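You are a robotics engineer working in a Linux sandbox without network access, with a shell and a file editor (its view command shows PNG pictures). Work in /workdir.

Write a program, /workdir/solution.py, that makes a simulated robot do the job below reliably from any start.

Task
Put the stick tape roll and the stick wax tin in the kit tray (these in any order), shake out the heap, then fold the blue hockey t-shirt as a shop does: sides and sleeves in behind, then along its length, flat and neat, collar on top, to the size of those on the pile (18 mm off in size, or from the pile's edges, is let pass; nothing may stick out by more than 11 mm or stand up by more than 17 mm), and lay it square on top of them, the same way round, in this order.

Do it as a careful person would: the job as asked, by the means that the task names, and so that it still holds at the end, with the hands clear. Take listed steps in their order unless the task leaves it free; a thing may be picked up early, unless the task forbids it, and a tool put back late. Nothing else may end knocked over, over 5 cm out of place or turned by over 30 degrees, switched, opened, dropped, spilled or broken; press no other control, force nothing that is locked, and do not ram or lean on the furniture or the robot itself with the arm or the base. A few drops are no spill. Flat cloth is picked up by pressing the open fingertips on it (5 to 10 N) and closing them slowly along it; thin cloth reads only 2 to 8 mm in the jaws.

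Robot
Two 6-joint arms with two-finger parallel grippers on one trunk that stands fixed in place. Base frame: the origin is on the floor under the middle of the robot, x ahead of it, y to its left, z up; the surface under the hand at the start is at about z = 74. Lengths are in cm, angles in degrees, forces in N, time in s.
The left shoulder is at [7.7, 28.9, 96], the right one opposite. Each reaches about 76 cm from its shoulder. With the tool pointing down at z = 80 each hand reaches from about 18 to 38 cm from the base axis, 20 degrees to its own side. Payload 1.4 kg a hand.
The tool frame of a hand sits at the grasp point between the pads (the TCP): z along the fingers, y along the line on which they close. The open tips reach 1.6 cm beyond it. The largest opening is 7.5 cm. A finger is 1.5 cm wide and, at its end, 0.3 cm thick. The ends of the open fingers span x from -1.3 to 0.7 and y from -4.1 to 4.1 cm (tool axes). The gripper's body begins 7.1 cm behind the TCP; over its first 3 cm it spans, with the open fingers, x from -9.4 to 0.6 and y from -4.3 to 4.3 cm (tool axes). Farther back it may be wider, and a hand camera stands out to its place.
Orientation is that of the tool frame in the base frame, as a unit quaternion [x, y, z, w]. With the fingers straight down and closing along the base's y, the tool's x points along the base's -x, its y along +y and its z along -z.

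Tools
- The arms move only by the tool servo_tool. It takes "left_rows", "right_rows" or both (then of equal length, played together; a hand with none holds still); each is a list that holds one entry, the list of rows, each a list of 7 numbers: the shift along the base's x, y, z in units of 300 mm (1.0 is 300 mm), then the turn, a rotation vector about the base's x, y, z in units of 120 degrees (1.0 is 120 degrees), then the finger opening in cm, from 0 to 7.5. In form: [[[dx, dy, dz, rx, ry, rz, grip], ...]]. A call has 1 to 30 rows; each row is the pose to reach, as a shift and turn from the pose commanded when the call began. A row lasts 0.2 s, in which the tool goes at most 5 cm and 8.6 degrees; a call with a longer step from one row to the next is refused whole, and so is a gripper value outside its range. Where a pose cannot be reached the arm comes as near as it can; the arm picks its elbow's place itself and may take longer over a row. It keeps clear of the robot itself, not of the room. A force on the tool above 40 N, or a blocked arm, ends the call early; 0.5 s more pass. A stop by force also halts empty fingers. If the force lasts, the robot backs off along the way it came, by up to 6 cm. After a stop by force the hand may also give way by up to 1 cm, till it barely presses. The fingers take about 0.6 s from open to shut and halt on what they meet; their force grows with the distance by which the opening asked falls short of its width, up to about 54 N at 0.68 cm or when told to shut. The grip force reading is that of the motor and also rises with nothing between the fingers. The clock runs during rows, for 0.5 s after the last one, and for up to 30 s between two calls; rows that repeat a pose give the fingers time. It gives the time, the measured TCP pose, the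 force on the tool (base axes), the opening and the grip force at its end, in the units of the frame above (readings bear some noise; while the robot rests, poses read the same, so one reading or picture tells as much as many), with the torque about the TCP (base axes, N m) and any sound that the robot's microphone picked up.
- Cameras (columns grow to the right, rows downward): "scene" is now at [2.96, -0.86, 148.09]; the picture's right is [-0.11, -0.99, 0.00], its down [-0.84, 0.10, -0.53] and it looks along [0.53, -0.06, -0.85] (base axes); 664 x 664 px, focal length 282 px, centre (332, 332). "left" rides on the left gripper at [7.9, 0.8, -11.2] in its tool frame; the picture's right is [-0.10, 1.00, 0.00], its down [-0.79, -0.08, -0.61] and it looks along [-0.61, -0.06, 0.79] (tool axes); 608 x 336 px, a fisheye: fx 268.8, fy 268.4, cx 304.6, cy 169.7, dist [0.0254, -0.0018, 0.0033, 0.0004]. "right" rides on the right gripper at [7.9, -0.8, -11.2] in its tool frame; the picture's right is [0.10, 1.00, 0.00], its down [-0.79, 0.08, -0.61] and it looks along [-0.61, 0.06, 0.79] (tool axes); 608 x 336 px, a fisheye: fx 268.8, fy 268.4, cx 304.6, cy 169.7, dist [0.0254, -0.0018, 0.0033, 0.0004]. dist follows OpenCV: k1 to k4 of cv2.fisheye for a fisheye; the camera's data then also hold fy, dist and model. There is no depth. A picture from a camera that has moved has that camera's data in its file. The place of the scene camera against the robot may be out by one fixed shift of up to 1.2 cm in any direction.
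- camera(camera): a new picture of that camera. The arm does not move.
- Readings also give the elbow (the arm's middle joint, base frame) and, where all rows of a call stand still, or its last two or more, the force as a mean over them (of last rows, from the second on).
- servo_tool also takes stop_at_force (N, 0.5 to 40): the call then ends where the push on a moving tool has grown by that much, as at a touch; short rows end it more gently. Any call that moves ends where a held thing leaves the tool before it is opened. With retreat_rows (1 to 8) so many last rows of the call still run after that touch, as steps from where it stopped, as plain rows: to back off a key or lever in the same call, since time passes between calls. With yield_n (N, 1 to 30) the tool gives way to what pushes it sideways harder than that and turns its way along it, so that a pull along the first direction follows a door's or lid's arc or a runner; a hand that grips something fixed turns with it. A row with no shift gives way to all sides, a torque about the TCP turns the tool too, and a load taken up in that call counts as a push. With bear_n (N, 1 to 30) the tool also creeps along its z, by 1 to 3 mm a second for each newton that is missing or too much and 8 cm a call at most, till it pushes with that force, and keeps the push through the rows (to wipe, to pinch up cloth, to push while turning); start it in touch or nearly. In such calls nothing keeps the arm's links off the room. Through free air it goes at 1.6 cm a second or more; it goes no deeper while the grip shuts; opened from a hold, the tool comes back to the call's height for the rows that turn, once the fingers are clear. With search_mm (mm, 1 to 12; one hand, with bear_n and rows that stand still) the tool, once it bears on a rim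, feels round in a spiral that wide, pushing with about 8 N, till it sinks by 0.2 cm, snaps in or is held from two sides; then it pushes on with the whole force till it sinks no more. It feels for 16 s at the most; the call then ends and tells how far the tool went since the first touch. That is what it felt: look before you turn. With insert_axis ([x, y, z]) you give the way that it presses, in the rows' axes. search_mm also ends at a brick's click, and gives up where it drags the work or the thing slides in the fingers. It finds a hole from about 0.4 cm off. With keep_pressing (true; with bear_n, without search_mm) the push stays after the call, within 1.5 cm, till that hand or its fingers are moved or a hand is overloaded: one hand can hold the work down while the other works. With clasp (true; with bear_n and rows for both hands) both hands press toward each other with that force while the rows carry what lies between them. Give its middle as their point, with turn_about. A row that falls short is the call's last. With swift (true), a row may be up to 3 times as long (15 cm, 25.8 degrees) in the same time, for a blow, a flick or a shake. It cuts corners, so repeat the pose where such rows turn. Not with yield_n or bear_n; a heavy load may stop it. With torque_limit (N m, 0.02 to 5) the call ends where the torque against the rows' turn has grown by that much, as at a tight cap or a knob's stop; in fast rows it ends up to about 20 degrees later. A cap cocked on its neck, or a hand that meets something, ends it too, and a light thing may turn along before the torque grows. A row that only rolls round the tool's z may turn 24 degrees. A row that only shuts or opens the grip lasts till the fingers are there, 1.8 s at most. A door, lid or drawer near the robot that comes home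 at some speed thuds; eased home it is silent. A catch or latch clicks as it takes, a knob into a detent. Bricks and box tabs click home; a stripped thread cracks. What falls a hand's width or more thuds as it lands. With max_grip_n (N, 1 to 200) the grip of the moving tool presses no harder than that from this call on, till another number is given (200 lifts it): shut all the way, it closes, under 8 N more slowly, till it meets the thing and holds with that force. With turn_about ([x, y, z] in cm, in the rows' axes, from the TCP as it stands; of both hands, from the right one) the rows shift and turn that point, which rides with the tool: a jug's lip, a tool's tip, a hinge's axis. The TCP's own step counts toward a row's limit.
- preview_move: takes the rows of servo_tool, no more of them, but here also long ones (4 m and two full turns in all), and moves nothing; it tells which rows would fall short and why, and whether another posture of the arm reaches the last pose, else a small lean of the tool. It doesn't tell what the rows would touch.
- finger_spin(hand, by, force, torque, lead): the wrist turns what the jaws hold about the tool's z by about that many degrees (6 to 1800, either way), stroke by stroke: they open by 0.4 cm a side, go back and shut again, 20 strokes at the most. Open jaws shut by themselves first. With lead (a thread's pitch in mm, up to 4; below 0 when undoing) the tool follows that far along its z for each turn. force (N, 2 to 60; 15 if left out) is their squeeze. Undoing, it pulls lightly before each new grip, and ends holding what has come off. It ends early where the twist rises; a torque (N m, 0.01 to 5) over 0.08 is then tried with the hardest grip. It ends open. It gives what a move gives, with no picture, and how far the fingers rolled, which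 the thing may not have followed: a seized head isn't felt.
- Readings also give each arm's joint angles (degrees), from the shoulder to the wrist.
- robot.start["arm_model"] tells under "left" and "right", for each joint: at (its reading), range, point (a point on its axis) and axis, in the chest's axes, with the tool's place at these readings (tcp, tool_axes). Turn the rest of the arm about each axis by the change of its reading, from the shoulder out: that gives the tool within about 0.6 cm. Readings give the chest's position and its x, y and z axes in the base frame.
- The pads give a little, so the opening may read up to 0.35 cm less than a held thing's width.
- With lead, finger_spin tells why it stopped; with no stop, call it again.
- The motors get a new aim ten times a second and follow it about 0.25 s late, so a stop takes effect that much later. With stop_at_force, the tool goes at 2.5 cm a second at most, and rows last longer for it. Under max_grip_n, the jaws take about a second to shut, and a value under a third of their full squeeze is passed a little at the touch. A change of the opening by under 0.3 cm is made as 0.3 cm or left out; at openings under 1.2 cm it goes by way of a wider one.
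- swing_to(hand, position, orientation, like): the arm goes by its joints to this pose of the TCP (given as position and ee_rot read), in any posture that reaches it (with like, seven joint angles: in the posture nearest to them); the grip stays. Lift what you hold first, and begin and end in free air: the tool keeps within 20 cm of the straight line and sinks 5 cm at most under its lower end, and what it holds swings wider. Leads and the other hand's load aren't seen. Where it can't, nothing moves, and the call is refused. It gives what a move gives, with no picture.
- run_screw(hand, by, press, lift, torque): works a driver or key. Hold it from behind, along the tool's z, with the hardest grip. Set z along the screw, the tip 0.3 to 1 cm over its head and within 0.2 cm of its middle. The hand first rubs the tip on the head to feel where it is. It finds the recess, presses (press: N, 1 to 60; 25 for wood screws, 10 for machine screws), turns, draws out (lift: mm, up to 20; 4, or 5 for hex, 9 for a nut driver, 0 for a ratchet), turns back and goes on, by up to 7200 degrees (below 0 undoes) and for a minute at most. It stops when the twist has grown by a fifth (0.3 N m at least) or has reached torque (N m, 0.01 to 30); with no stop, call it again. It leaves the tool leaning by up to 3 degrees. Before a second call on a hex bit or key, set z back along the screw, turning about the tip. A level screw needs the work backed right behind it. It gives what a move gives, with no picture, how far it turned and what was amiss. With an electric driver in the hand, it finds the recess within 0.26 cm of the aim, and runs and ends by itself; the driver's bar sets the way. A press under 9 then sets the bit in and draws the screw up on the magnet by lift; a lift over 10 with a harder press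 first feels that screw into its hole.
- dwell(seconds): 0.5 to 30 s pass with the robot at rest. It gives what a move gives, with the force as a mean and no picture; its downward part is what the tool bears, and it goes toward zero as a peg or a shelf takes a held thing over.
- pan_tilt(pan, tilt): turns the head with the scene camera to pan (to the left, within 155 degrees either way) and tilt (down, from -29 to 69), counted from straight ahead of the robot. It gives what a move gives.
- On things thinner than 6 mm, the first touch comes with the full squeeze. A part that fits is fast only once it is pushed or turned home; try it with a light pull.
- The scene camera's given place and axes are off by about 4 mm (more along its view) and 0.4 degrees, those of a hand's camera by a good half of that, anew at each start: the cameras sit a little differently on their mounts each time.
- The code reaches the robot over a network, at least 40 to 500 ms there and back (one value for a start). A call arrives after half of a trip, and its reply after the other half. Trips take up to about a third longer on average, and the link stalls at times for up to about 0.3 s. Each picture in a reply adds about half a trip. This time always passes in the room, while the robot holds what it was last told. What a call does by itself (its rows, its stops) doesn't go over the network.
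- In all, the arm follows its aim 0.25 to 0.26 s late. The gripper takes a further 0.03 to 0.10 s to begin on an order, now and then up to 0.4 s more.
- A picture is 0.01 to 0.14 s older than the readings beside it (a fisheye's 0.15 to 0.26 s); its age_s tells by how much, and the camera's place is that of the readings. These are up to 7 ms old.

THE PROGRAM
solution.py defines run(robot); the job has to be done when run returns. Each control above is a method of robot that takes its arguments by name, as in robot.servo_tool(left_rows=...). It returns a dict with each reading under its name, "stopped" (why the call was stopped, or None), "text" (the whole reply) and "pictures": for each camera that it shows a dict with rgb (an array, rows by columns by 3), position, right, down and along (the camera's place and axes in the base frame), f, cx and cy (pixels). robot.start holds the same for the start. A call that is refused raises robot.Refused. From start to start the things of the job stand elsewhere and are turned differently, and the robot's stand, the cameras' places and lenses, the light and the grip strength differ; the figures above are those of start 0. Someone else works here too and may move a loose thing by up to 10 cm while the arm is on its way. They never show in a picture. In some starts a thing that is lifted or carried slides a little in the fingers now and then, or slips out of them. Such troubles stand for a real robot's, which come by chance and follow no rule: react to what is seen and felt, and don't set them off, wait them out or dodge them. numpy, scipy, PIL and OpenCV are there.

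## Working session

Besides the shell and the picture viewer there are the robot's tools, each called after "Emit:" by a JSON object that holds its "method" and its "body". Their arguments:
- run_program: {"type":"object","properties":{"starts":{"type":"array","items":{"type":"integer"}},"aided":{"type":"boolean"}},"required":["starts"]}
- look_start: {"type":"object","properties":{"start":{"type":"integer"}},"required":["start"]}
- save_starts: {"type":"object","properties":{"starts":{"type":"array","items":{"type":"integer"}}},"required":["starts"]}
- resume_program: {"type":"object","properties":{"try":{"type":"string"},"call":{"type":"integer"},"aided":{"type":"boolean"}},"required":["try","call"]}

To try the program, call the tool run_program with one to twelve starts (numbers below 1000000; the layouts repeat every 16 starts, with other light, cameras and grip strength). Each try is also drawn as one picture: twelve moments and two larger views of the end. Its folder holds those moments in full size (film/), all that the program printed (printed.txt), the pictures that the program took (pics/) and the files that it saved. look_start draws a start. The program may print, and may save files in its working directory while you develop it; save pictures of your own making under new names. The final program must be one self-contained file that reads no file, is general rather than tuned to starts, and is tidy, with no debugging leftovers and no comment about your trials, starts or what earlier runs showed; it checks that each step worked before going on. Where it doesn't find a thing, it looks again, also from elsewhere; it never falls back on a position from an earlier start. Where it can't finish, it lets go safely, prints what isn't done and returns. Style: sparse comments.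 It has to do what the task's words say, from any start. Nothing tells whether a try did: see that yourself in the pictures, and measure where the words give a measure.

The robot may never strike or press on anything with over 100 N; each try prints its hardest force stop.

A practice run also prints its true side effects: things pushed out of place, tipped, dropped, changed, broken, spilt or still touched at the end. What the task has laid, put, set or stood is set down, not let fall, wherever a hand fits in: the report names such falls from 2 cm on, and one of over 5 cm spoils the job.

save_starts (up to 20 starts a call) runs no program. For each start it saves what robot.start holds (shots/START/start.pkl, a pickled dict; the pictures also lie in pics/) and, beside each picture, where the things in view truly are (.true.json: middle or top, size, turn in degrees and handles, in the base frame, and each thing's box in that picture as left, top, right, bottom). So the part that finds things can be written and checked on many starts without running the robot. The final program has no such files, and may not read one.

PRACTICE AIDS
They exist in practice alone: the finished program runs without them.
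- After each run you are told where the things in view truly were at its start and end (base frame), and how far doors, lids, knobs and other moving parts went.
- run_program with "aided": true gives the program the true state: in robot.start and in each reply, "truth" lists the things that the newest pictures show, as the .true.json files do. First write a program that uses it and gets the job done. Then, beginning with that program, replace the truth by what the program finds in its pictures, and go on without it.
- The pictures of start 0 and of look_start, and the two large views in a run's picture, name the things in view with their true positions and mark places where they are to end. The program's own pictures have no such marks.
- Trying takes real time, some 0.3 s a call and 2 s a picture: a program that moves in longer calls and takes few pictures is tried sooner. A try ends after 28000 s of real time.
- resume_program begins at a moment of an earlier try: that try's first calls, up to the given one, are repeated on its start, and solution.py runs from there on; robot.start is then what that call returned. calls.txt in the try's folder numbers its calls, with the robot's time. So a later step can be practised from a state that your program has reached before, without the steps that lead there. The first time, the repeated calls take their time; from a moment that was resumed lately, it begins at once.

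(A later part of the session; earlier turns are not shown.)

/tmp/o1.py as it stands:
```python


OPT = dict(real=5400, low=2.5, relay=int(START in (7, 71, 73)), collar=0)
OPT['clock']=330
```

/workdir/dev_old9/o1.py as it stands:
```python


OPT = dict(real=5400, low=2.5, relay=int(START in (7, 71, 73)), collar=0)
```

View /workdir/v/a.png

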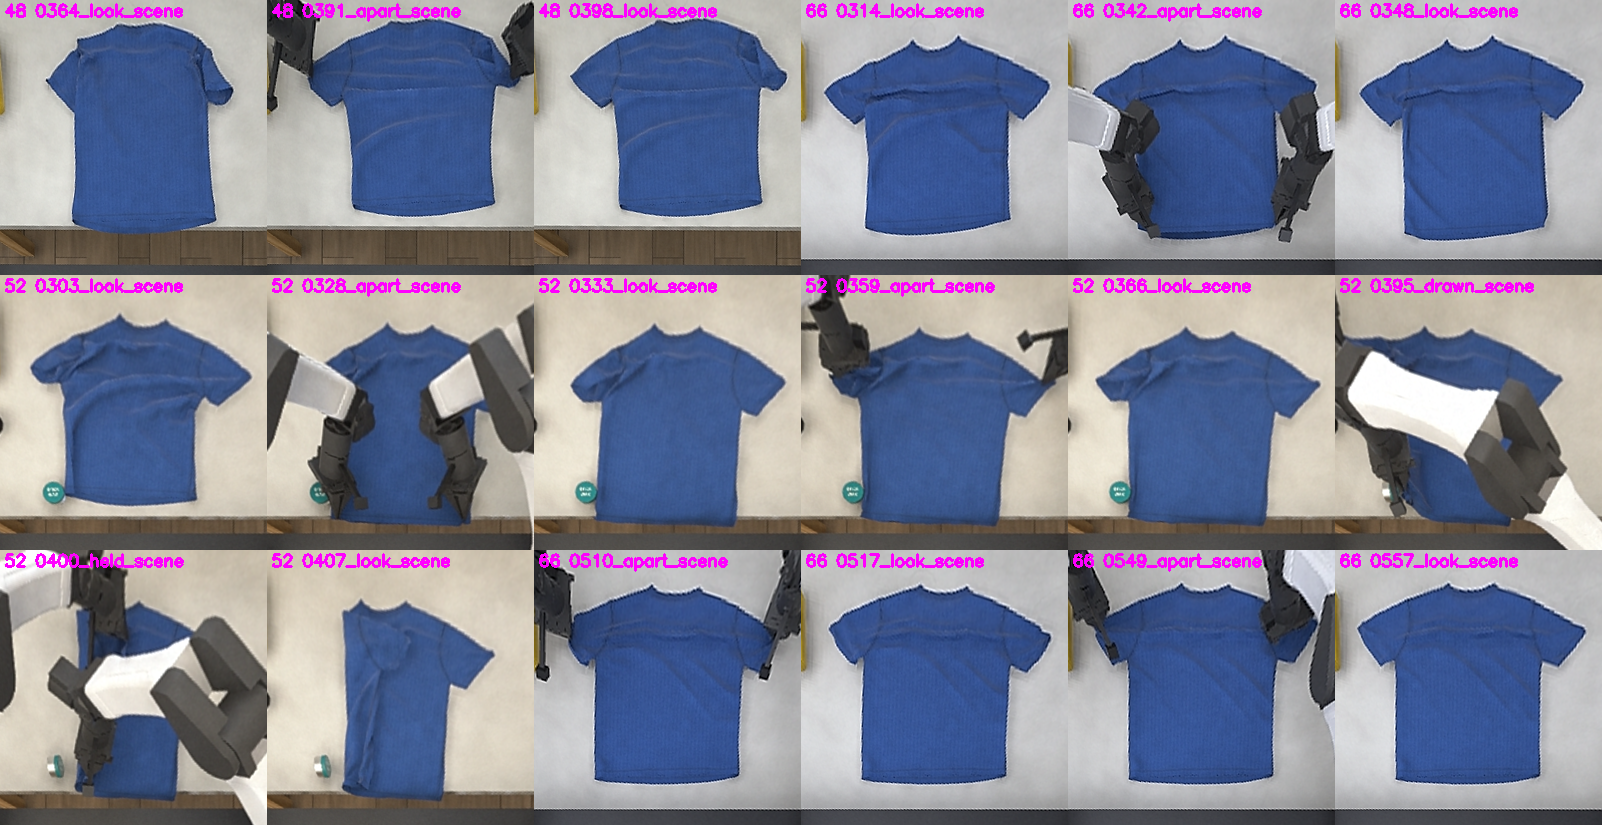

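```bash
cd /workdir/dev; ls; wc -l *.py; cat mk.sh; cat o1.py; cat sub.py
```

```text
all.py
common.py
dbg.py
e1.py
e2.py
e3.py
e4.py
e5.py
e6.py
e7.py
e8.py
e9.py
fin.py
fin2.py
fitcol.py
fitcol2.py
fitcol3.py
fitcol4.py
fitcol5.py
fitcol6.py
fold.py
heap.py
lg.sh
lib.py
main.py
matplotlib_free.py
mk.sh
mock.py
moves.py
o1.py
o2.py
probe.py
probe2.py
probe_old.py
show.py
sub.py
t2.py
t_things.py
t_vis.py
things.py
tow.py
util.py
v1.py
v2.py
vis.py
    24 all.py
    84 common.py
   105 dbg.py
    32 e1.py
     6 e2.py
    30 e3.py
    46 e4.py
   212 e5.py
   243 e6.py
    23 e7.py
    20 e8.py
    19 e9.py
    15 fin.py
    29 fin2.py
    30 fitcol.py
    31 fitcol2.py
    17 fitcol3.py
    25 fitcol4.py
    37 fitcol5.py
    16 fitcol6.py
   255 fold.py
   288 heap.py
   389 lib.py
   129 main.py
     2 matplotlib_free.py
   138 mock.py
   176 moves.py
     4 o1.py
     3 o2.py
    42 probe.py
    15 probe2.py
    36 probe_old.py
    19 show.py
     3 sub.py
    10 t2.py
    13 t_things.py
     6 t_vis.py
   253 things.py
   126 tow.py
    18 util.py
    10 v1.py
     7 v2.py
   475 vis.py
  3461 total
#!/bin/bash
cd /workdir/dev; cat lib.py vis.py things.py moves.py fold.py heap.py tow.py dbg.py main.py "$@" > ../solution.py; python3 -c "import ast;ast.parse(open('../solution.py').read())"


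_k = START // 16 + START
OPT = dict(real=4700, relay=int(START in (52, 60, 49, 66)), least=3, ways=[LAYS[(_k + i) % 4] for i in range(4)] + [(42, 0, False)], smooth=START in (47, 35, 15), nohome=0)
def sub(p,a,b,n=1):
    p='/workdir/dev/'+p
    s=open(p).read(); assert s.count(a)>=1,(p,a); open(p,'w').write(s.replace(a,b) if n==0 else s.replace(a,b,n))
```

```bash
cd /workdir/dev; cat lib.py; cat main.py
```

```text
"""Stows the tape roll and the wax tin, opens out and folds the t-shirt, and lays it on the pile."""
import math
import numpy as np
import cv2
from scipy.optimize import least_squares
from scipy.spatial.transform import Rotation as Rot

SIDE = {'left': 1, 'right': -1}
OTHER = {'left': 'right', 'right': 'left'}
TABLE = 74.0
TIP = 1.6
UP = np.array([0.0, 0.0, 1.0])


class Trouble(Exception):
    """A step did not go as planned; the caller looks again."""


# ---------------------------------------------------------------- geometry

def norm(v):
    return np.linalg.norm(v, axis=-1)


def unit(v):
    v = np.asarray(v, float)
    return v / max(norm(v), 1e-9)


def rot(axis, deg):
    return Rot.from_rotvec(unit(axis) * math.radians(deg)).as_matrix()


def heading(v):
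    return math.degrees(math.atan2(v[1], v[0]))


def dirv(deg):
    return np.stack([np.cos(np.radians(deg)), np.sin(np.radians(deg))], -1)


def wrap(a, period=360.0):
    return (a + period / 2) % period - period / 2


def beyond(value, limit):
    return np.maximum(value - limit, 0)


def xyz(p, z):
    p = np.asarray(p, float)
    return np.concatenate([p[..., :2], np.broadcast_to(np.asarray(z, float), p.shape[:-1])[..., None]], -1)


def through(points, step=4.0, n=None):
    """Evenly spaced points along a polyline, without its first."""
    points = np.array(points, float)
    s = np.r_[0, np.cumsum(norm(np.diff(points, axis=0)))]
    n = n or max(1, math.ceil(s[-1] / step))
    return np.stack([np.interp(np.arange(1, n + 1) / n * s[-1], s, c) for c in points.T], 1)


def climb(score, start, spread, levels=5):
    q, step = np.array(start, float), np.array(spread, float)
    best = score(q)
    for _ in range(levels):
        for _ in range(12):
            before = best
            for move in np.concatenate([np.diag(step), -np.diag(step)]):
                value = score(q + move)
                if value > best:
                    q, best = q + move, value
            if best == before:
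                break
        step /= 2
    return q, best


class Frame:
    """Axes on the table: a runs along the heading yaw, b to the left of it."""

    def __init__(self, origin, yaw):
        self.o, self.yaw, self.u, self.v = np.array(origin, float)[:2], yaw, dirv(yaw), dirv(yaw + 90)

    def __call__(self, a, b, height=None):
        p = self.o + np.multiply.outer(a, self.u) + np.multiply.outer(b, self.v)
        return p if height is None else xyz(p, TABLE + height)

    def local(self, p):
        d = np.asarray(p)[..., :2] - self.o
        return np.stack([d @ self.u, d @ self.v], -1)


# ---------------------------------------------------------------- the arms' build

LIMITS = np.array([[-110, 110], [-88, 118], [2, 162], [-88, 88], [2, 178], [-118, 118]], float)
CAMERA = np.array([7.9, 0.0, -11.2])
GIRTH = np.array([6.0, 5.8, 4.6, 4.3, 4.5, 7.3, 4.0, 2.5, 2.0, 2.0, 9.2])


def base_of(hand):
    return np.array([6.0, 30.0 * SIDE[hand]])


def radial(hand, p):
    return heading(np.asarray(p)[:2] - base_of(hand))


def stretch_to(hand, p):
    return norm(np.asarray(p)[..., :2] - base_of(hand))


def tool(yaw, pitch=0.0):
    """Fingers down, facing yaw and closing across it; pitch leans the tips forward."""
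    return rot(UP, yaw) @ rot([0, 1, 0], -pitch) @ np.diag([-1.0, 1.0, -1.0])


def yaw_of(R):
    """The heading that the tool would face if it were stood upright."""
    upright = rot(np.cross(R[:, 2], -UP), math.degrees(math.acos(np.clip(-R[2, 2], -1, 1)))) @ R
    return heading(-upright[:2, 0])


def ik(hand, p, R):
    """Joint angles, and by how much the arm could stretch farther."""
    wrist = np.asarray(p, float) - 4.4 * R[:, 0] - 16.7 * R[:, 2]
    turn = radial(hand, wrist)
    u, n = xyz(dirv(turn), 0), xyz(dirv(turn + 90), 0)
    side = float(np.clip(R[:, 2] @ n, -1, 1))
    d = unit(R[:, 2] - side * n)
    pitch = (math.degrees(math.atan2(d @ u, d[2])) + 60) % 360 - 60
    fore = wrist - 7.35 * d - xyz(base_of(hand), 96)
    r, h = fore @ u - 2.0, fore[2]
    bend = math.acos(np.clip((r * r + h * h - 26.4 ** 2 - 25.22 ** 2) / (2 * 26.4 * 25.22), -1, 1))
    shoulder = math.degrees(math.atan2(r, h) - math.atan2(25.22 * math.sin(bend), 26.4 + 25.22 * math.cos(bend)))
    elbow = math.degrees(bend) + 13.76
    x0 = np.cross(n, d)
    roll = math.degrees(math.atan2(np.cross(x0, R[:, 0]) @ R[:, 2], x0 @ R[:, 0]))
    q = np.array([turn, shoulder, elbow, pitch - shoulder - elbow, 90 + math.degrees(math.asin(side)), roll])
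    return q, 51.62 - math.hypot(r, h)


def chain(hand, q):
    """Shoulder, elbow, the two wrist joints, the TCP and the tool's axes."""
    u, n = xyz(dirv(q[0]), 0), xyz(dirv(q[0] + 90), 0)
    upper, fore, d = (math.sin(a) * u + math.cos(a) * UP for a in np.radians([q[1], q[1] + q[2] - 13.76, q[1:4].sum()]))
    joints = np.cumsum([xyz(base_of(hand), 96) + 2 * u, 26.4 * upper, 25.22 * fore, 7.35 * d], 0)
    z = math.sin(math.radians(q[4])) * d - math.cos(math.radians(q[4])) * n
    x = rot(z, q[5]) @ np.cross(n, d)
    return joints, joints[3] + 16.7 * z + 4.4 * x, np.stack([x, np.cross(z, x), z], 1)


def skeleton(hand, p, R):
    """Centres of the balls, of radius GIRTH, that stand for the arm."""
    q = ik(hand, p, R)[0]
    shoulder, elbow, wrist, roll = chain(hand, q)[0]
    bracket = wrist - 24.5 * rot(xyz(dirv(q[0] + 90), 0), q[1] + q[2]) @ UP
    gripper = p + np.array([[-4.4, 0, -10], [-2.2, 0, -4.5], [0, 0, 0], CAMERA]) @ R.T
    return np.array([shoulder, elbow, (bracket + wrist) / 2, (bracket + 3 * wrist) / 4, wrist, roll, *gripper, bracket])


def gap_between(left, right):
    a, b = skeleton('left', *left[:2]), skeleton('right', *right[:2])
    return float((norm(a[:, None] - b) - GIRTH[:, None] - GIRTH).min())


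def margin(hand, p, R):
    """Room left to the joints' ends and to the trunk, in degrees (a centimetre counts as four)."""
    q, slack = ik(hand, p, R)
    wrist, camera = np.abs(p + np.array([[-4.4, 0, -16.7], CAMERA]) @ R.T)
    trunk = min(norm(np.maximum(point - box, 0)) - radius for point, box, radius in
                ((wrist, (16.5, 41, 99), 7.5), (camera, (9, 36, 100), 2.5), (camera, (16.5, 14, 86), 3.5)))
    return min(4 * slack, 4 * trunk, float(np.minimum(q - LIMITS[:, 0], LIMITS[:, 1] - q).min()))


def tip_pose(hand, tip, R, need=4.0):
    """The tool with its fingertips at tip, leaned for reach or off the trunk by as little as it takes."""
    axis, best = xyz(dirv(radial(hand, tip) - 90), 0), (-1e9, None)
    for off_trunk in range(0, 41, 5) if tip[0] < 34 else (0,):
        for lean in range(0, 96, 2) if stretch_to(hand, tip) > 33 else sorted(range(-40, 70, 2), key=abs):
            R2 = rot([0, 1, 0], off_trunk) @ rot(axis, lean) @ R
            pose = (tip - TIP * R2[:, 2], R2)
            room = margin(hand, *pose)
            if room >= need:
                return pose
            best = max(best, (room, pose), key=lambda b: b[0])
    return best[1]


def facing_within(hand, p, yaw):
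    return tool(radial(hand, p) + np.clip(wrap(yaw - radial(hand, p)), -105, 105))


def leaned(hand, p, R, need=3.0):
    return tip_pose(hand, p + TIP * R[:, 2], R, need)[1]


def turn_between(Ra, Rb):
    return Rot.from_matrix(Rb @ Ra.T).as_rotvec()


def blend(a, b, t):
    return (a[0] + (b[0] - a[0]) * t, Rot.from_rotvec(turn_between(a[1], b[1]) * t).as_matrix() @ a[1],
            a[2] + (b[2] - a[2]) * t)


def steps_needed(a, b, step=4.8, turn=8.3):
    return max(1, math.ceil(norm(b[0] - a[0]) / step), math.ceil(np.degrees(norm(turn_between(a[1], b[1]))) / turn))


def giving_way(hand, p, R, angle):
    """The pose leaned about the fingertips, with the wrist toward the hand's own side."""
    return tip_pose(hand, p + TIP * R[:, 2], rot([1, 0, 0], -SIDE[hand] * angle) @ R, 1.0) if angle > 0 else (p, R)


def kept_apart(rows):
    """Leans both tools wherever the arms would meet."""
    def leaning(i, angle):
        return {h: (*giving_way(h, *rows[h][i][:2], angle), rows[h][i][2]) for h in SIDE}

    n = len(rows['left'])
    need = np.array([next((a for a in range(0, 36, 4) if gap_between(**leaning(i, a)) > 2.2), 36) for i in range(n)])
    need = (need - 5 * np.abs(np.arange(n)[:, None] - np.arange(n))).max(1)
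    fixed = [leaning(i, need[i]) for i in range(n)]
    return {h: [f[h] for f in fixed] for h in SIDE}


# ---------------------------------------------------------------- moving

class Arms:
    """Keeps the commanded poses. A row is (TCP, tool axes, opening) in the base frame."""

    def __init__(self, robot):
        self.robot, self.last = robot, robot.start
        self.cmd = {h: self.pose(h) for h in SIDE}
        self.grip = {h: min(7.5, round(self.width(h), 1)) for h in SIDE}
        self.unsure = {h: True for h in SIDE}
        self.offset = {h: np.zeros(2) for h in SIDE}
        self.floor = {h: 0.3 for h in SIDE}
        self.white = {}
        self.edge, self.end = BOX[0], BOX[3]
        self.tray = self.tray_home = self.pile = self.packet = None

    def pose(self, hand):
        return np.array(self.last[hand + '_position'], float), Rot.from_quat(self.last[hand + '_ee_rot']).as_matrix()

    def pos(self, hand):
        return self.pose(hand)[0]

    def width(self, hand):
        return self.last[hand + '_width']

    def now(self, hand):
        return (*self.cmd[hand], self.grip[hand])

    def tip(self, hand):
        return self.cmd[hand][0] + TIP * self.cmd[hand][1][:, 2]

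    def felt_tip(self, hand):
        p, R = self.pose(hand)
        return p + TIP * R[:, 2]

    def play(self, rows, **options):
        """Plays rows (hand -> list) and tells whether they ran to their end."""
        n = max(len(r) for r in rows.values())
        rows = {h: [self.now(h)] + r + r[-1:] * (n - len(r)) for h, r in rows.items()}
        k = 3 if options.get('swift') else 1
        fine = {h: [] for h in rows}
        for i in range(n):
            m = max(steps_needed(r[i], r[i + 1], 4.8 * k, 8.3 * k) for r in rows.values())
            for h, r in rows.items():
                fine[h] += [blend(r[i], r[i + 1], (j + 1) / m) for j in range(m)]
        total = len(fine[h])
        for i in range(0, total, 30):
            args = {h + '_rows': [[[*((p - self.cmd[h][0]) / 30).tolist(),
                                    *(np.degrees(turn_between(self.cmd[h][1], R)) / 120).tolist(),
                                    float(np.clip(g, 0, 7.5))] for p, R, g in r[i:i + 30]]] for h, r in fine.items()}
            self.last = self.robot.servo_tool(**args, **options)
            cut = bool(self.last['stopped']) or any('out of reach' in key for key in self.last)
            if cut: log('   !', self.last['stopped'], [(k, self.last[k]) for k in self.last if 'out of reach' in k])  # DEV
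            for h, r in fine.items():
                p, R, self.grip[h] = r[i:i + 30][-1]
                self.cmd[h] = (np.array(p, float), R)
                if cut:
                    self.cmd[h], self.unsure[h] = self.pose(h), True
                elif 'bear_n' in options:
                    self.cmd[h], self.unsure[h] = (self.pos(h), R), True
                elif self.unsure[h] and i + 30 >= total and p[2] > TABLE + 6:
                    self.cmd[h], self.unsure[h] = self.pose(h), False
            if cut:
                return False
        return True

    def line(self, hand, p=None, R=None, grip=None, n=1, step=4.5, start=None):
        a = start or self.now(hand)
        b = (a[0] if p is None else np.asarray(p, float), a[1] if R is None else R, a[2] if grip is None else grip)
        n = max(n, steps_needed(a, b, step))
        return [(*blend(a, b, (i + 1) / n)[:2], b[2]) for i in range(n)]

    def move(self, hand, p=None, R=None, grip=None, n=1, **options):
        return self.play({hand: self.line(hand, p, R, grip, n)}, **options)

    def swing(self, hand, start, p, R, grip):
        """Rows that go round the arm's base, by way of its joint angles."""
        qa, qb = ik(hand, *start[:2])[0], ik(hand, p, R)[0]
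        ea, eb = start[0] - chain(hand, qa)[1], p - chain(hand, qb)[1]
        way = []
        for t in np.arange(1, 60) / 60:
            _, at, axes = chain(hand, qa + (qb - qa) * t)
            at = at + ea * (1 - t) + eb * t
            way.append((xyz(at, max(at[2], min(start[0][2], p[2]))), axes, grip))
        way.append((p, R, grip))
        rows = [start]
        for a, b in zip(way, way[1:]):
            if steps_needed(rows[-1], b) > 1:
                rows.append(a)
        return [(at, leaned(hand, at, axes, 1.0), grip) for at, axes, _ in rows[1:]] + way[-1:]

    def route(self, hand, p, R, grip=None, clear=TABLE + 11):
        """Up, across at a safe height, and down to the pose."""
        rows = [self.now(hand)]
        p0, R0, grip0 = rows[0]
        if p0[2] < clear - 1:
            raised = np.array([max(p0[0], 24), p0[1], clear])
            rows += self.line(hand, raised, leaned(hand, raised, R0))
        over = xyz(p, max(p[2], clear))
        rows += self.swing(hand, rows[-1], over, leaned(hand, over, R) if p[2] < clear else R, grip0 if grip is None else grip)
        if p[2] < clear:
            rows += self.line(hand, p, R, start=rows[-1], step=3.5)
        return rows[1:]

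    def together(self, ways):
        """Plays the hands' rows, holding one back for as long as it takes to keep the arms apart."""
        def delayed(rows):
            late = {h: [self.now(h)] * max(rows * SIDE[h], 0) + ways[h] for h in SIDE}
            n = max(map(len, late.values()))
            return {h: way + way[-1:] * (n - len(way)) for h, way in late.items()}

        def worth(rows):
            return min(3.0, *map(gap_between, *delayed(rows).values())) - 0.01 * abs(rows)

        return self.play(delayed(max(range(-20, 21, 4), key=worth)) if len(ways) == 2 else ways)

    def travel(self, goals, clear=TABLE + 11):
        if not self.together({h: self.route(h, *goal, clear=clear) for h, goal in goals.items()}):
            raise Trouble('an arm did not get there')

    def aside(self, hand, angle=50):
        return xyz(base_of(hand) + 29 * dirv(angle * SIDE[hand]), 94), tool(angle * SIDE[hand])

    def park(self, *hands, angle=50):
        away = [h for h in hands or SIDE if norm(self.cmd[h][0] - self.aside(h, angle)[0]) > 3]
        if away:
            self.together({h: self.route(h, *self.aside(h, angle)) for h in away})

    def trace(self, hand, tips, R=None):
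        """Rows that take the fingertips through tips while the tool turns evenly to R."""
        R0 = self.cmd[hand][1]
        R = tool(yaw_of(R0)) if R is None else R
        here, there = radial(hand, self.cmd[hand][0]), radial(hand, tips[-1])
        yaws = [here + wrap(yaw_of(R0) - here), there + wrap(yaw_of(R) - there)]
        leans = [turn_between(tool(yaw), axes) for yaw, axes in zip(yaws, (R0, R))]
        rows = []
        for t, tip in zip(np.arange(1, len(tips) + 1) / len(tips), tips):
            lean = Rot.from_rotvec(leans[0] * (1 - t) + leans[1] * t).as_matrix()
            rows.append((*tip_pose(hand, np.asarray(tip, float), lean @ tool(yaws[0] * (1 - t) + yaws[1] * t)), self.grip[hand]))
        return rows

    def glide(self, paths, step=3.5, **options):
        """paths: hand -> (way points of the fingertips, tool axes at the end or None for upright)."""
        ways = {h: [self.tip(h), *points] for h, (points, _) in paths.items()}
        n = max(len(through(way, step)) for way in ways.values())
        rows = {h: self.trace(h, through(ways[h], n=n), R) for h, (_, R) in paths.items()}
        return self.play(kept_apart(rows) if len(rows) == 2 else rows, **options)

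    def picture(self, camera):
        reply = self.robot.camera(camera=camera)
        self.truth, self.pic = reply.get('truth'), (camera, reply['pictures'][camera])  # DEV
        return reply['pictures'][camera]

    def scene(self):
        view = View(self.picture('scene'), arms={h: self.pose(h) for h in SIDE}, white=self.white.get('scene'))
        self.white['scene'] = view.white
        return view

    def close_up(self, hand):
        view = View(self.picture(hand), fingers=(*self.pose(hand), self.width(hand)), white=self.white.get(hand))
        self.white[hand] = view.white
        return view


# ---------------------------------------------------------------- the job

LAST_FRESH_START = 900.0
LAYING = (shake_out, lay_again, spread)


def folded_step(A, view, mask, near, done):
    """The next step and its frame for a t-shirt that was last at near, if it shows a fold that came out well."""
    printed = print_area(view, view.packet() if fold_strip in done[-3:] else mask, 1.2)
    points = GRID[view.packet() if printed > 6 else view.cloth(0.9)]
    along, overhangs = near.local(points)[:, 0], points[:, 0] < A.edge + 1
    cut = overhangs.any() and printed <= 6
    F, length, sides = oblong(points[along > min(along[overhangs].max() + 1, along.max() - 10)] if cut else points, near.yaw)
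    widths = np.diff(sides)[:-1]
    log('OBLONG', F.o, F.yaw, length, 'print', printed, 'uneven', printed > 6 and 20 < length < 27 and unevenness(view, F, length), '\n', sides.T, np.diff(sides).T)  # DEV
    if 15.0 < widths.min() and widths.max() < 25:
        if printed > 6 and 20 < length < 27:
            curled = printed < 54 or unevenness(view, F, length) > 0.093
            curled = curled or OPT.get('smooth')  # DEV
            return smooth_collar if curled and smooth_collar not in done[-2:] else measure_packet, F
        if printed <= 6 and (25 if cut else 45) < length < 52:
            return fold_strip, Frame(F(length - LENGTH, 0), F.yaw)
    F, misfit = fit_shirt(mask, 1, near.yaw, ~overhang(A))
    log('FIT', 1, F.o, F.yaw, misfit, fold_line(view, F))  # DEV
    if printed <= 6 and misfit < 1.0 and all(b and 6 < b < 14.8 for b in fold_line(view, F)):
        return fold_second_side, F


def open_step(A, view, mask, done):
    """The next step and its frame for a t-shirt that lies open on its print, the collar away from the robot."""
    F, misfit = fit_shirt(mask, seen=~overhang(A))
    log('FIT', 0, F.o, F.yaw, misfit)  # DEV
    if print_area(view, mask, 1.2) > 6 or abs(F.yaw) > 30 or misfit > 3.2:
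        return None
    if COUNT.get('laid', 0) < OPT.get('relay', 0): return lay_again, F  # DEV
    B, body_misfit = fit_body(mask, F, ~overhang(A))
    sleeve = min(sleeve_end(mask, B, s)[1] for s in SIDE.values())
    yoke_flat = collar_rise(mask, B) > 1.6
    log('BODY', B.o, B.yaw, body_misfit, 'sleeves', np.array([sleeve_end(mask, B, s)[1] for s in SIDE.values()]), 'hem', hem_width(view, B), 'collar', collar_rise(mask, B))  # DEV
    if body_misfit < 1.8 and misfit > 0.45 and yoke_flat:
        if 3.0 < sleeve < 7.5 and done[-3:].count(tug_sleeves) < 2:
            return tug_sleeves, B
        if sleeve > 6 and hem_width(view, B) < 34.5 and tug_hem not in done[-2:]:
            return tug_hem, B
    if misfit < 0.9 and yoke_flat and plan_first_side(A, F, None)[0] < 90:
        return fold_first_side, F
    return (lay_again, B) if body_misfit < 1.8 else None


def next_step(A, view, mask, near, done):
    """The step that the t-shirt is ready for, and its frame. near: its frame after the last step, if known."""
    if A.packet:
        guess, size = A.packet
        guesses = guess, Frame(GRID[view.cloth(1.5 + float(drape(A, guess.o)))].mean(0), guess.yaw)
        F, cover = max((fit_packet(view, G, size, lambda points: drape(A, points)) for G in guesses), key=lambda f: f[1])
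        log('PACKET AT', F.o, F.yaw, cover)  # DEV
        A.packet = (F, size) if cover > 0.6 else None
        if A.packet:
            return check_stack if norm(F.o - A.pile.o) < 8 else stack, F
    if near is not None and abs(near.yaw) > 20 and done[-1] in LAYING:
        F, misfit = fit_yoke(mask, near, -np.sign(near.yaw), ~overhang(A))
        log('YOKE', F.o, F.yaw, misfit, print_area(view, mask, 1.2))  # DEV
        if misfit < 0.9 and print_area(view, mask, 1.2) <= 6:
            return spread, F
    folding = near is not None and done[-1] not in (*LAYING, tug_sleeves, tug_hem)
    return folding and folded_step(A, view, mask, near, done) or open_step(A, view, mask, done) or (shake_out, None)


def fold_and_stack(A):
    """Looks before each step, and starts over by shaking the t-shirt out if a fold has gone wrong."""
    F, failures, done = None, 0, []
    for _ in range(60):
        try:
            view = look_for(A, lambda view: view if area(view.plan('blue') & on_table(A)) > 30 else None)
            if view is None:
                return False
            mask = view.cloth(0.4)
            facts(A, 'look')  # DEV
            step, F = next_step(A, view, mask, F, done) if failures < 3 else (shake_out, None)
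            mark(A, step.__name__, F)  # DEV
            if stop_here(A, step): return False  # DEV
            if step in (shake_out, lay_again) and A.last['clock'] > LAST_FRESH_START:
                return False
            done.append(step)
            F, failures = step(A, view, mask, F), 0
            if F is STACKED:
                return True
        except Exception as trouble:
            print('Trying again:', trouble)
            log('TROUBLE', trouble, '' if isinstance(trouble, Trouble) else traceback.format_exc())  # DEV
            failures += 1
            recover(A)
    return False


def survey(A):
    A.park(angle=85)
    A.robot.pan_tilt(pan=HEAD[0], tilt=HEAD[1])
    A.edge, A.end = find_table(A.scene())
    A.pile = look_for(A, find_pile)
    log('edge', A.edge, A.end, OPT)  # DEV


def run(robot):
    A = Arms(robot)
    log('WALL', time.time()); A = Arms(Counted(robot))  # DEV
    stowed, stacked = {}, False
    try:
        survey(A)
        stow_both(A)
        stacked = A.pile is not None and fold_and_stack(A)
        log('DONE', stacked); A.robot.limit = 1e9  # DEV
        if OPT.get('nohome'): A.tray_home = None  # DEV
        if A.tray_home and not bring_tray(A, [A.tray_home]):
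            print('Not done: the tray is not back in its place.')
        stowed = find_things(A)[0]
    except TimeUp: log('TIME UP'); A.robot.limit = 1e9; recover(A)  # DEV
    except Exception as trouble:
        print('Stopped:', trouble)
        log(traceback.format_exc())  # DEV
        recover(A)
    A.park()
    for name in ROUND:
        if name not in stowed:
            print(f'Not done: the {name} is not seen in the tray.')
    if not stacked:
        print('Not done: the t-shirt does not lie folded on the pile.')
```

```bash
cd /workdir/dev; cat things.py
```

```text
# ---------------------------------------------------------------- tape roll and wax tin

GRASP_Z = TABLE + 2.3
HEAD = (-18, 55)


def on_table(A, spare=0.0):
    return (GRID[..., 0] > A.edge - spare) & (GRID[..., 1] < A.end + spare - 1)


def overhang(A):
    return np.abs(GRID[..., 0] - A.edge + 3) < 3


def look_for(A, find):
    """find(view) in the usual view, then with the arms farther off, then with the head turned."""
    A.park(angle=85 if A.packet else 50)
    found = find(A.scene())
    if found is None:
        A.park(angle=85)
        for pan, tilt in (HEAD, (15, 50), (-45, 50), (0, 69), (-15, 35)):
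            A.robot.pan_tilt(pan=pan, tilt=tilt)
            found = find(A.scene())
            if found is not None:
                break
        A.robot.pan_tilt(pan=HEAD[0], tilt=HEAD[1])
    return found


def choose_slot(tray, hand, taken):
    """A place in the tray, in its own axes, that leaves room for the other thing."""
    slots = np.array([(a, b) for a in np.arange(-4, 4.1, 0.5) for b in np.arange(-1.6, 1.7, 0.8)])
    far = stretch_to(hand, tray(*slots.T))
    cost = 0.4 * np.maximum(far - 61, 0) ** 2 + np.abs(slots[:, 1]) + 1.5 * np.maximum(np.abs(slots[:, 0]) - 3.5, 0)
    others = slots if taken is None else tray.local(taken)[None]
    total = cost[:, None] + (cost if taken is None else 0) + 2.0 * np.maximum(7.2 - norm(slots[:, None] - others), 0) ** 2
    i, j = np.unravel_index(total.argmin(), total.shape)
    return slots[j if taken is None and far[j] > far[i] else i]


def holding_point(p, R, z):
    return xyz(p - 0.6 * R[:2, 2] + 0.3 * R[:2, 0], z)


def plan_carry(hand, p, target, obstacles):
    """Cost and tool axes for taking a round thing at p and for setting it down, still level, at target."""
    room, options = outside_by(obstacles), []
    for pitch in range(0, 46, 5):
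        puts = [(tip, tool(radial(hand, target), pitch + tip)) for tip in (0, 5, 10, 15) if pitch + tip <= 50]
        puts = [(tip, R) for tip, R in puts if min(margin(hand, holding_point(target, R, GRASP_Z + h), R) for h in (0.5, 5)) >= 3]
        for off in range(-75, 76, 15) if puts else ():
            take = tool(radial(hand, p) + off, pitch)
            at = holding_point(p, take, GRASP_Z)
            if min(margin(hand, at + h * UP, take) for h in (0, 6)) >= 3:
                *fingers, camera = sample(room, to_cell([p + 4.2 * take[:2, 1], p - 4.2 * take[:2, 1], (at + take @ CAMERA)[:2]]), 9)
                cost = (0.1 * pitch + 0.6 * puts[0][0] + 0.03 * abs(off) + 4 * sum(max(2.0 - f, 0) for f in fingers)
                        + 0.15 * max(pitch - 25, 0) * max(4.0 - max(camera, 0), 0))
                options.append((cost, take, puts[0][1]))
    return min(options, key=lambda o: o[0], default=None)


def come_down(A, hand, name, p, find, grasp, R, opening):
    """Steers the open fingers by the hand's camera, in which find(view) tells p anew, to the place grasp(p)."""
    A.travel({hand: (grasp(p + A.offset[hand]) + 5.5 * UP, R, opening)}, clear=TABLE + 14)
    for look in range(4):
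        A.last = A.robot.dwell(seconds=0.5)
        seen = find(A.close_up(hand))
        if seen is None or norm(seen - p) > 3.5:
            raise Trouble(f'the {name} is not where it was')
        miss = grasp(seen) + 3.0 * UP - A.pos(hand)
        log('  seen', seen - p, 'miss', miss)  # DEV
        if look and abs(miss @ R[:, 1]) < 0.4 and norm(miss) < 1.0:
            break
        A.move(hand, A.cmd[hand][0] + miss, n=3)
    A.offset[hand] = seen - p
    A.move(hand, A.cmd[hand][0] + miss - 3.0 * UP, n=4, stop_at_force=14)
    if A.pos(hand)[2] > grasp(seen)[2] + 1.2:
        raise Trouble(f'a finger came down on the {name}')


def take_round(A, hand, name, p, take):
    near = on_table(A, 0.5) & (norm(GRID - p) < 18)
    come_down(A, hand, name, p, lambda view: find_round(view, name, near), lambda p: holding_point(p, take, GRASP_Z), take, 7.5)
    A.move(hand, grip=0, max_grip_n=36)
    state(A, hand, 'gripped')  # DEV
    if abs(A.width(hand) - ROUND[name][1]) > 0.8:
        raise Trouble(f'the {name} is not in the fingers')


def put_round(A, hand, name, slot, take, put):
    size, level = ROUND[name][1], A.pos(hand)[2]
    for _ in range(3):
        over = holding_point(A.tray(*slot) + A.offset[hand], put, level + 5.5)
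        A.travel({hand: (over, leaned(hand, over, put), 0)}, clear=level + 5.5)
        seen = find_tray(A.scene(), on_table(A), A.tray)
        log('  tray', A.tray.o, A.tray.yaw, seen and (seen.o, seen.yaw))  # DEV
        if seen is not None and norm(seen(*slot) - A.tray(*slot)) < 1.5:
            break
        A.tray = look_for(A, lambda view: find_tray(view, on_table(A))) or A.tray
        slot = slot if norm(A.tray(*slot) - over[:2]) < norm(A.tray(*-slot) - over[:2]) else -slot
        put = rot(UP, radial(hand, A.tray(*slot)) - yaw_of(put)) @ put
    rest = level + 0.5 + 2.5 * abs(take[2, 2] - put[2, 2])
    for share in (1, 0.4):
        if abs(A.width(hand) - size) > 1.0:
            raise Trouble(f'the {name} slipped out')
        low = holding_point(A.tray(*slot * share) + A.offset[hand], put, rest) + A.cmd[hand][0] - A.pos(hand)
        put = leaned(hand, low + 4.5 * UP, put, 1.0)
        A.move(hand, low + 4.5 * UP, put, n=2)
        A.move(hand, low, n=5, stop_at_force=10)
        state(A, hand, 'put')  # DEV
        if A.pos(hand)[2] < rest + 1.2:
            break
        A.move(hand, xyz(A.cmd[hand][0], rest + 4.5), n=2)
    else:
        raise Trouble(f'the {name} does not go down in the tray')
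    A.move(hand, grip=min(size + 1.0, 7.5), max_grip_n=200)
    over = A.cmd[hand][0] + 8 * UP - 2 * xyz(put[:, 2], 0)
    A.move(hand, over, leaned(hand, over, put), n=4)


def clutter(A, view):
    return (view.plan('blue') | view.plan('teal', ROUND_TOP) | view.plan('dark', ROUND_TOP - 1)) & on_table(A)


def tray_grips(T):
    """Places on the tray's walls, each with the heading of its wall."""
    for turn in (0, 90, 180, 270):
        W, (length, width) = Frame(T.o, T.yaw + turn), TRAY[::-1] if turn % 180 else TRAY
        yield from (Frame(W(3.5 - length / 2, s * (width / 2 - 0.3)), W.yaw) for s in (1, -1))


def slide_tray(A, goals):
    """Takes the tray by a wall and slides it to the handiest of the goals."""
    T, hand, options = A.tray, 'left', []
    room = outside_by(clutter(A, A.scene()) & (distance_to_box(T, TRAY, GRID) > 0.5))

    def grasp(p, R):
        return xyz(p, TABLE + 1.7) - TIP * R[:, 2]

    for G in (Frame(goal.o, T.yaw + wrap(goal.yaw + k - T.yaw)) for goal in goals for k in (0, 180)):
        swept = [box_corners(Frame(T.o + (G.o - T.o) * t, T.yaw + (G.yaw - T.yaw) * t), TRAY, [0]) for t in np.linspace(0.1, 1, 10)]
        bump = beyond(2.0, sample(room, to_cell(np.concatenate(swept)), 9).min())
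        for ends in zip(tray_grips(T), tray_grips(G)):
            off = [abs(wrap(W.yaw - radial(hand, W.o))) for W in ends]
            for pitch in range(0, 50, 3) if max(off) < 80 else ():
                poses = [(grasp(W.o + A.offset[hand], tool(W.yaw, pitch)), tool(W.yaw, pitch)) for W in ends]
                if all(margin(hand, p + d, R) >= 2.5 for p, R in poses for d in ((1, 0, 0), 5.5 * UP)):
                    options.append((pitch + 0.2 * sum(off) + 0.1 * abs(G.yaw - T.yaw) + 15 * bump, pitch, G, *ends))
                    break
    if not options:
        raise Trouble('the tray is out of reach')
    _, pitch, G, start, end = min(options, key=lambda o: o[0])
    log('TRAY', T.o, T.yaw, 'to', G.o, G.yaw, 'grip', start.o, start.yaw, end.o, end.yaw, 'pitch', pitch, 'cost', _)  # DEV

    def find(view):
        seen = find_tray(view, on_table(A, 2), T)
        return seen and Frame(seen.o, T.yaw + wrap(seen.yaw - T.yaw, 180))(*T.local(start.o))

    R = tool(start.yaw, pitch)
    come_down(A, hand, 'tray', start.o, find, lambda p: grasp(p, R), R, 4.0)
    A.tray_home = A.tray_home or T
    A.move(hand, grip=0, n=2)
    state(A, hand, 'wall')  # DEV
    if 0.03 < A.width(hand) < 1.5:
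        at, rows = A.cmd[hand][0], []
        for t in through([[0], [1]], 2 / max(norm(G.o - T.o), 4))[:, 0]:
            W, axes = Frame(T.o + (G.o - T.o) * t, T.yaw + (G.yaw - T.yaw) * t), rot(UP, (G.yaw - T.yaw) * t) @ R
            rows.append((at + grasp(W(*T.local(start.o)), axes) - grasp(start.o, R), axes, 0))
        A.play({hand: rows})
        state(A, hand, 'slid')  # DEV
    A.move(hand, grip=3.0)
    over = A.cmd[hand][0] + 7 * UP
    A.move(hand, over, leaned(hand, over, A.cmd[hand][1]), n=3)


def bring_tray(A, goals):
    """Tells whether the tray is seen at one of the goals in the end."""
    for attempt in range(5):
        A.tray = look_for(A, lambda view: find_tray(view, on_table(A)))
        log('tray at', A.tray and (A.tray.o, A.tray.yaw), [t for t in getattr(A, 'truth', None) or [] if 'tray' in t['name']])  # DEV
        if A.tray and any(norm(A.tray.o - G.o) < 2.8 and abs(wrap(A.tray.yaw - G.yaw, 180)) < 15 for G in goals):
            return True
        try:
            if A.tray and attempt < 4:
                slide_tray(A, goals)
        except Trouble as trouble:
            print('Trying again:', trouble)
            log('TROUBLE', trouble)  # DEV
    return False


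def in_the_way(tray):
    return tray is not None and box_corners(tray, TRAY, [0])[:, 1].min() < 24


def clear_tray(A):
    """Slides the tray to the left, to be put back at the end. Tells whether it did."""
    places = [Frame((x, min(29 + half, A.end - 2 - half)), yaw) for x in (62, 66) for yaw, half in ((0, TRAY[1] / 2), (90, TRAY[0] / 2))]
    return in_the_way(A.tray) and bring_tray(A, [G for G in places if not in_the_way(Frame(G.o - [0, 2], G.yaw))])


def stow(A, name, p, taken):
    view = A.scene()
    obstacles = (clutter(A, view) | view.plan('yellow', TABLE + 2)) & (norm(GRID - p) > ROUND[name][1] / 2 + 1.2)
    options = []
    for hand in SIDE:
        slot = choose_slot(A.tray, hand, taken)
        plan = plan_carry(hand, p, A.tray(*slot), obstacles)
        options += [(*plan, hand, slot)] if plan else []
    if (not options or stretch_to('left', A.tray.o) > 59.5) and clear_tray(A):
        return
    if not options:
        raise Trouble(f'no arm reaches both the {name} and the tray')
    _, take, put, hand, slot = min(options, key=lambda o: o[0])
    log(name, hand, p, slot, 'take', take[:, 2], 'put', put[:, 2])  # DEV
    try:
        take_round(A, hand, name, p, take)
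        put_round(A, hand, name, slot, take, put)
    except Trouble:
        if A.grip[hand] == 0:
            if A.width(hand) > 2:
                A.travel({hand: (holding_point(p + A.offset[hand], take, GRASP_Z + 1.5), take, 0)}, clear=GRASP_Z + 5.5)
                A.move(hand, xyz(A.cmd[hand][0], GRASP_Z), n=3, stop_at_force=10)
            A.move(hand, grip=7.5, max_grip_n=200)
        raise


def find_things(A):
    """The places of the things that are seen in the tray, and of those seen outside it."""
    A.tray = look_for(A, lambda view: find_tray(view, on_table(A)))
    inside, outside = {}, {}
    for name in ROUND if A.tray else ():
        p = look_for(A, lambda view: find_round(view, name, on_table(A, -0.5)))
        if p is not None:
            (inside if distance_to_box(A.tray, np.subtract(TRAY, ROUND[name][1]), p) < 0.5 else outside)[name] = p
    log('things', A.tray and A.tray.o, inside, outside)  # DEV
    return inside, outside


def stow_both(A):
    for attempt in range(9):
        inside, outside = find_things(A)
        if len(inside) == len(ROUND) or attempt > 1 and not outside:
            return
        try:
            if outside:
                name = list(outside)[attempt % len(outside)]
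                stow(A, name, outside[name], next(iter(inside.values()), None))
        except Trouble as trouble:
            print('Trying again:', trouble)
            log('TROUBLE', trouble)  # DEV
```

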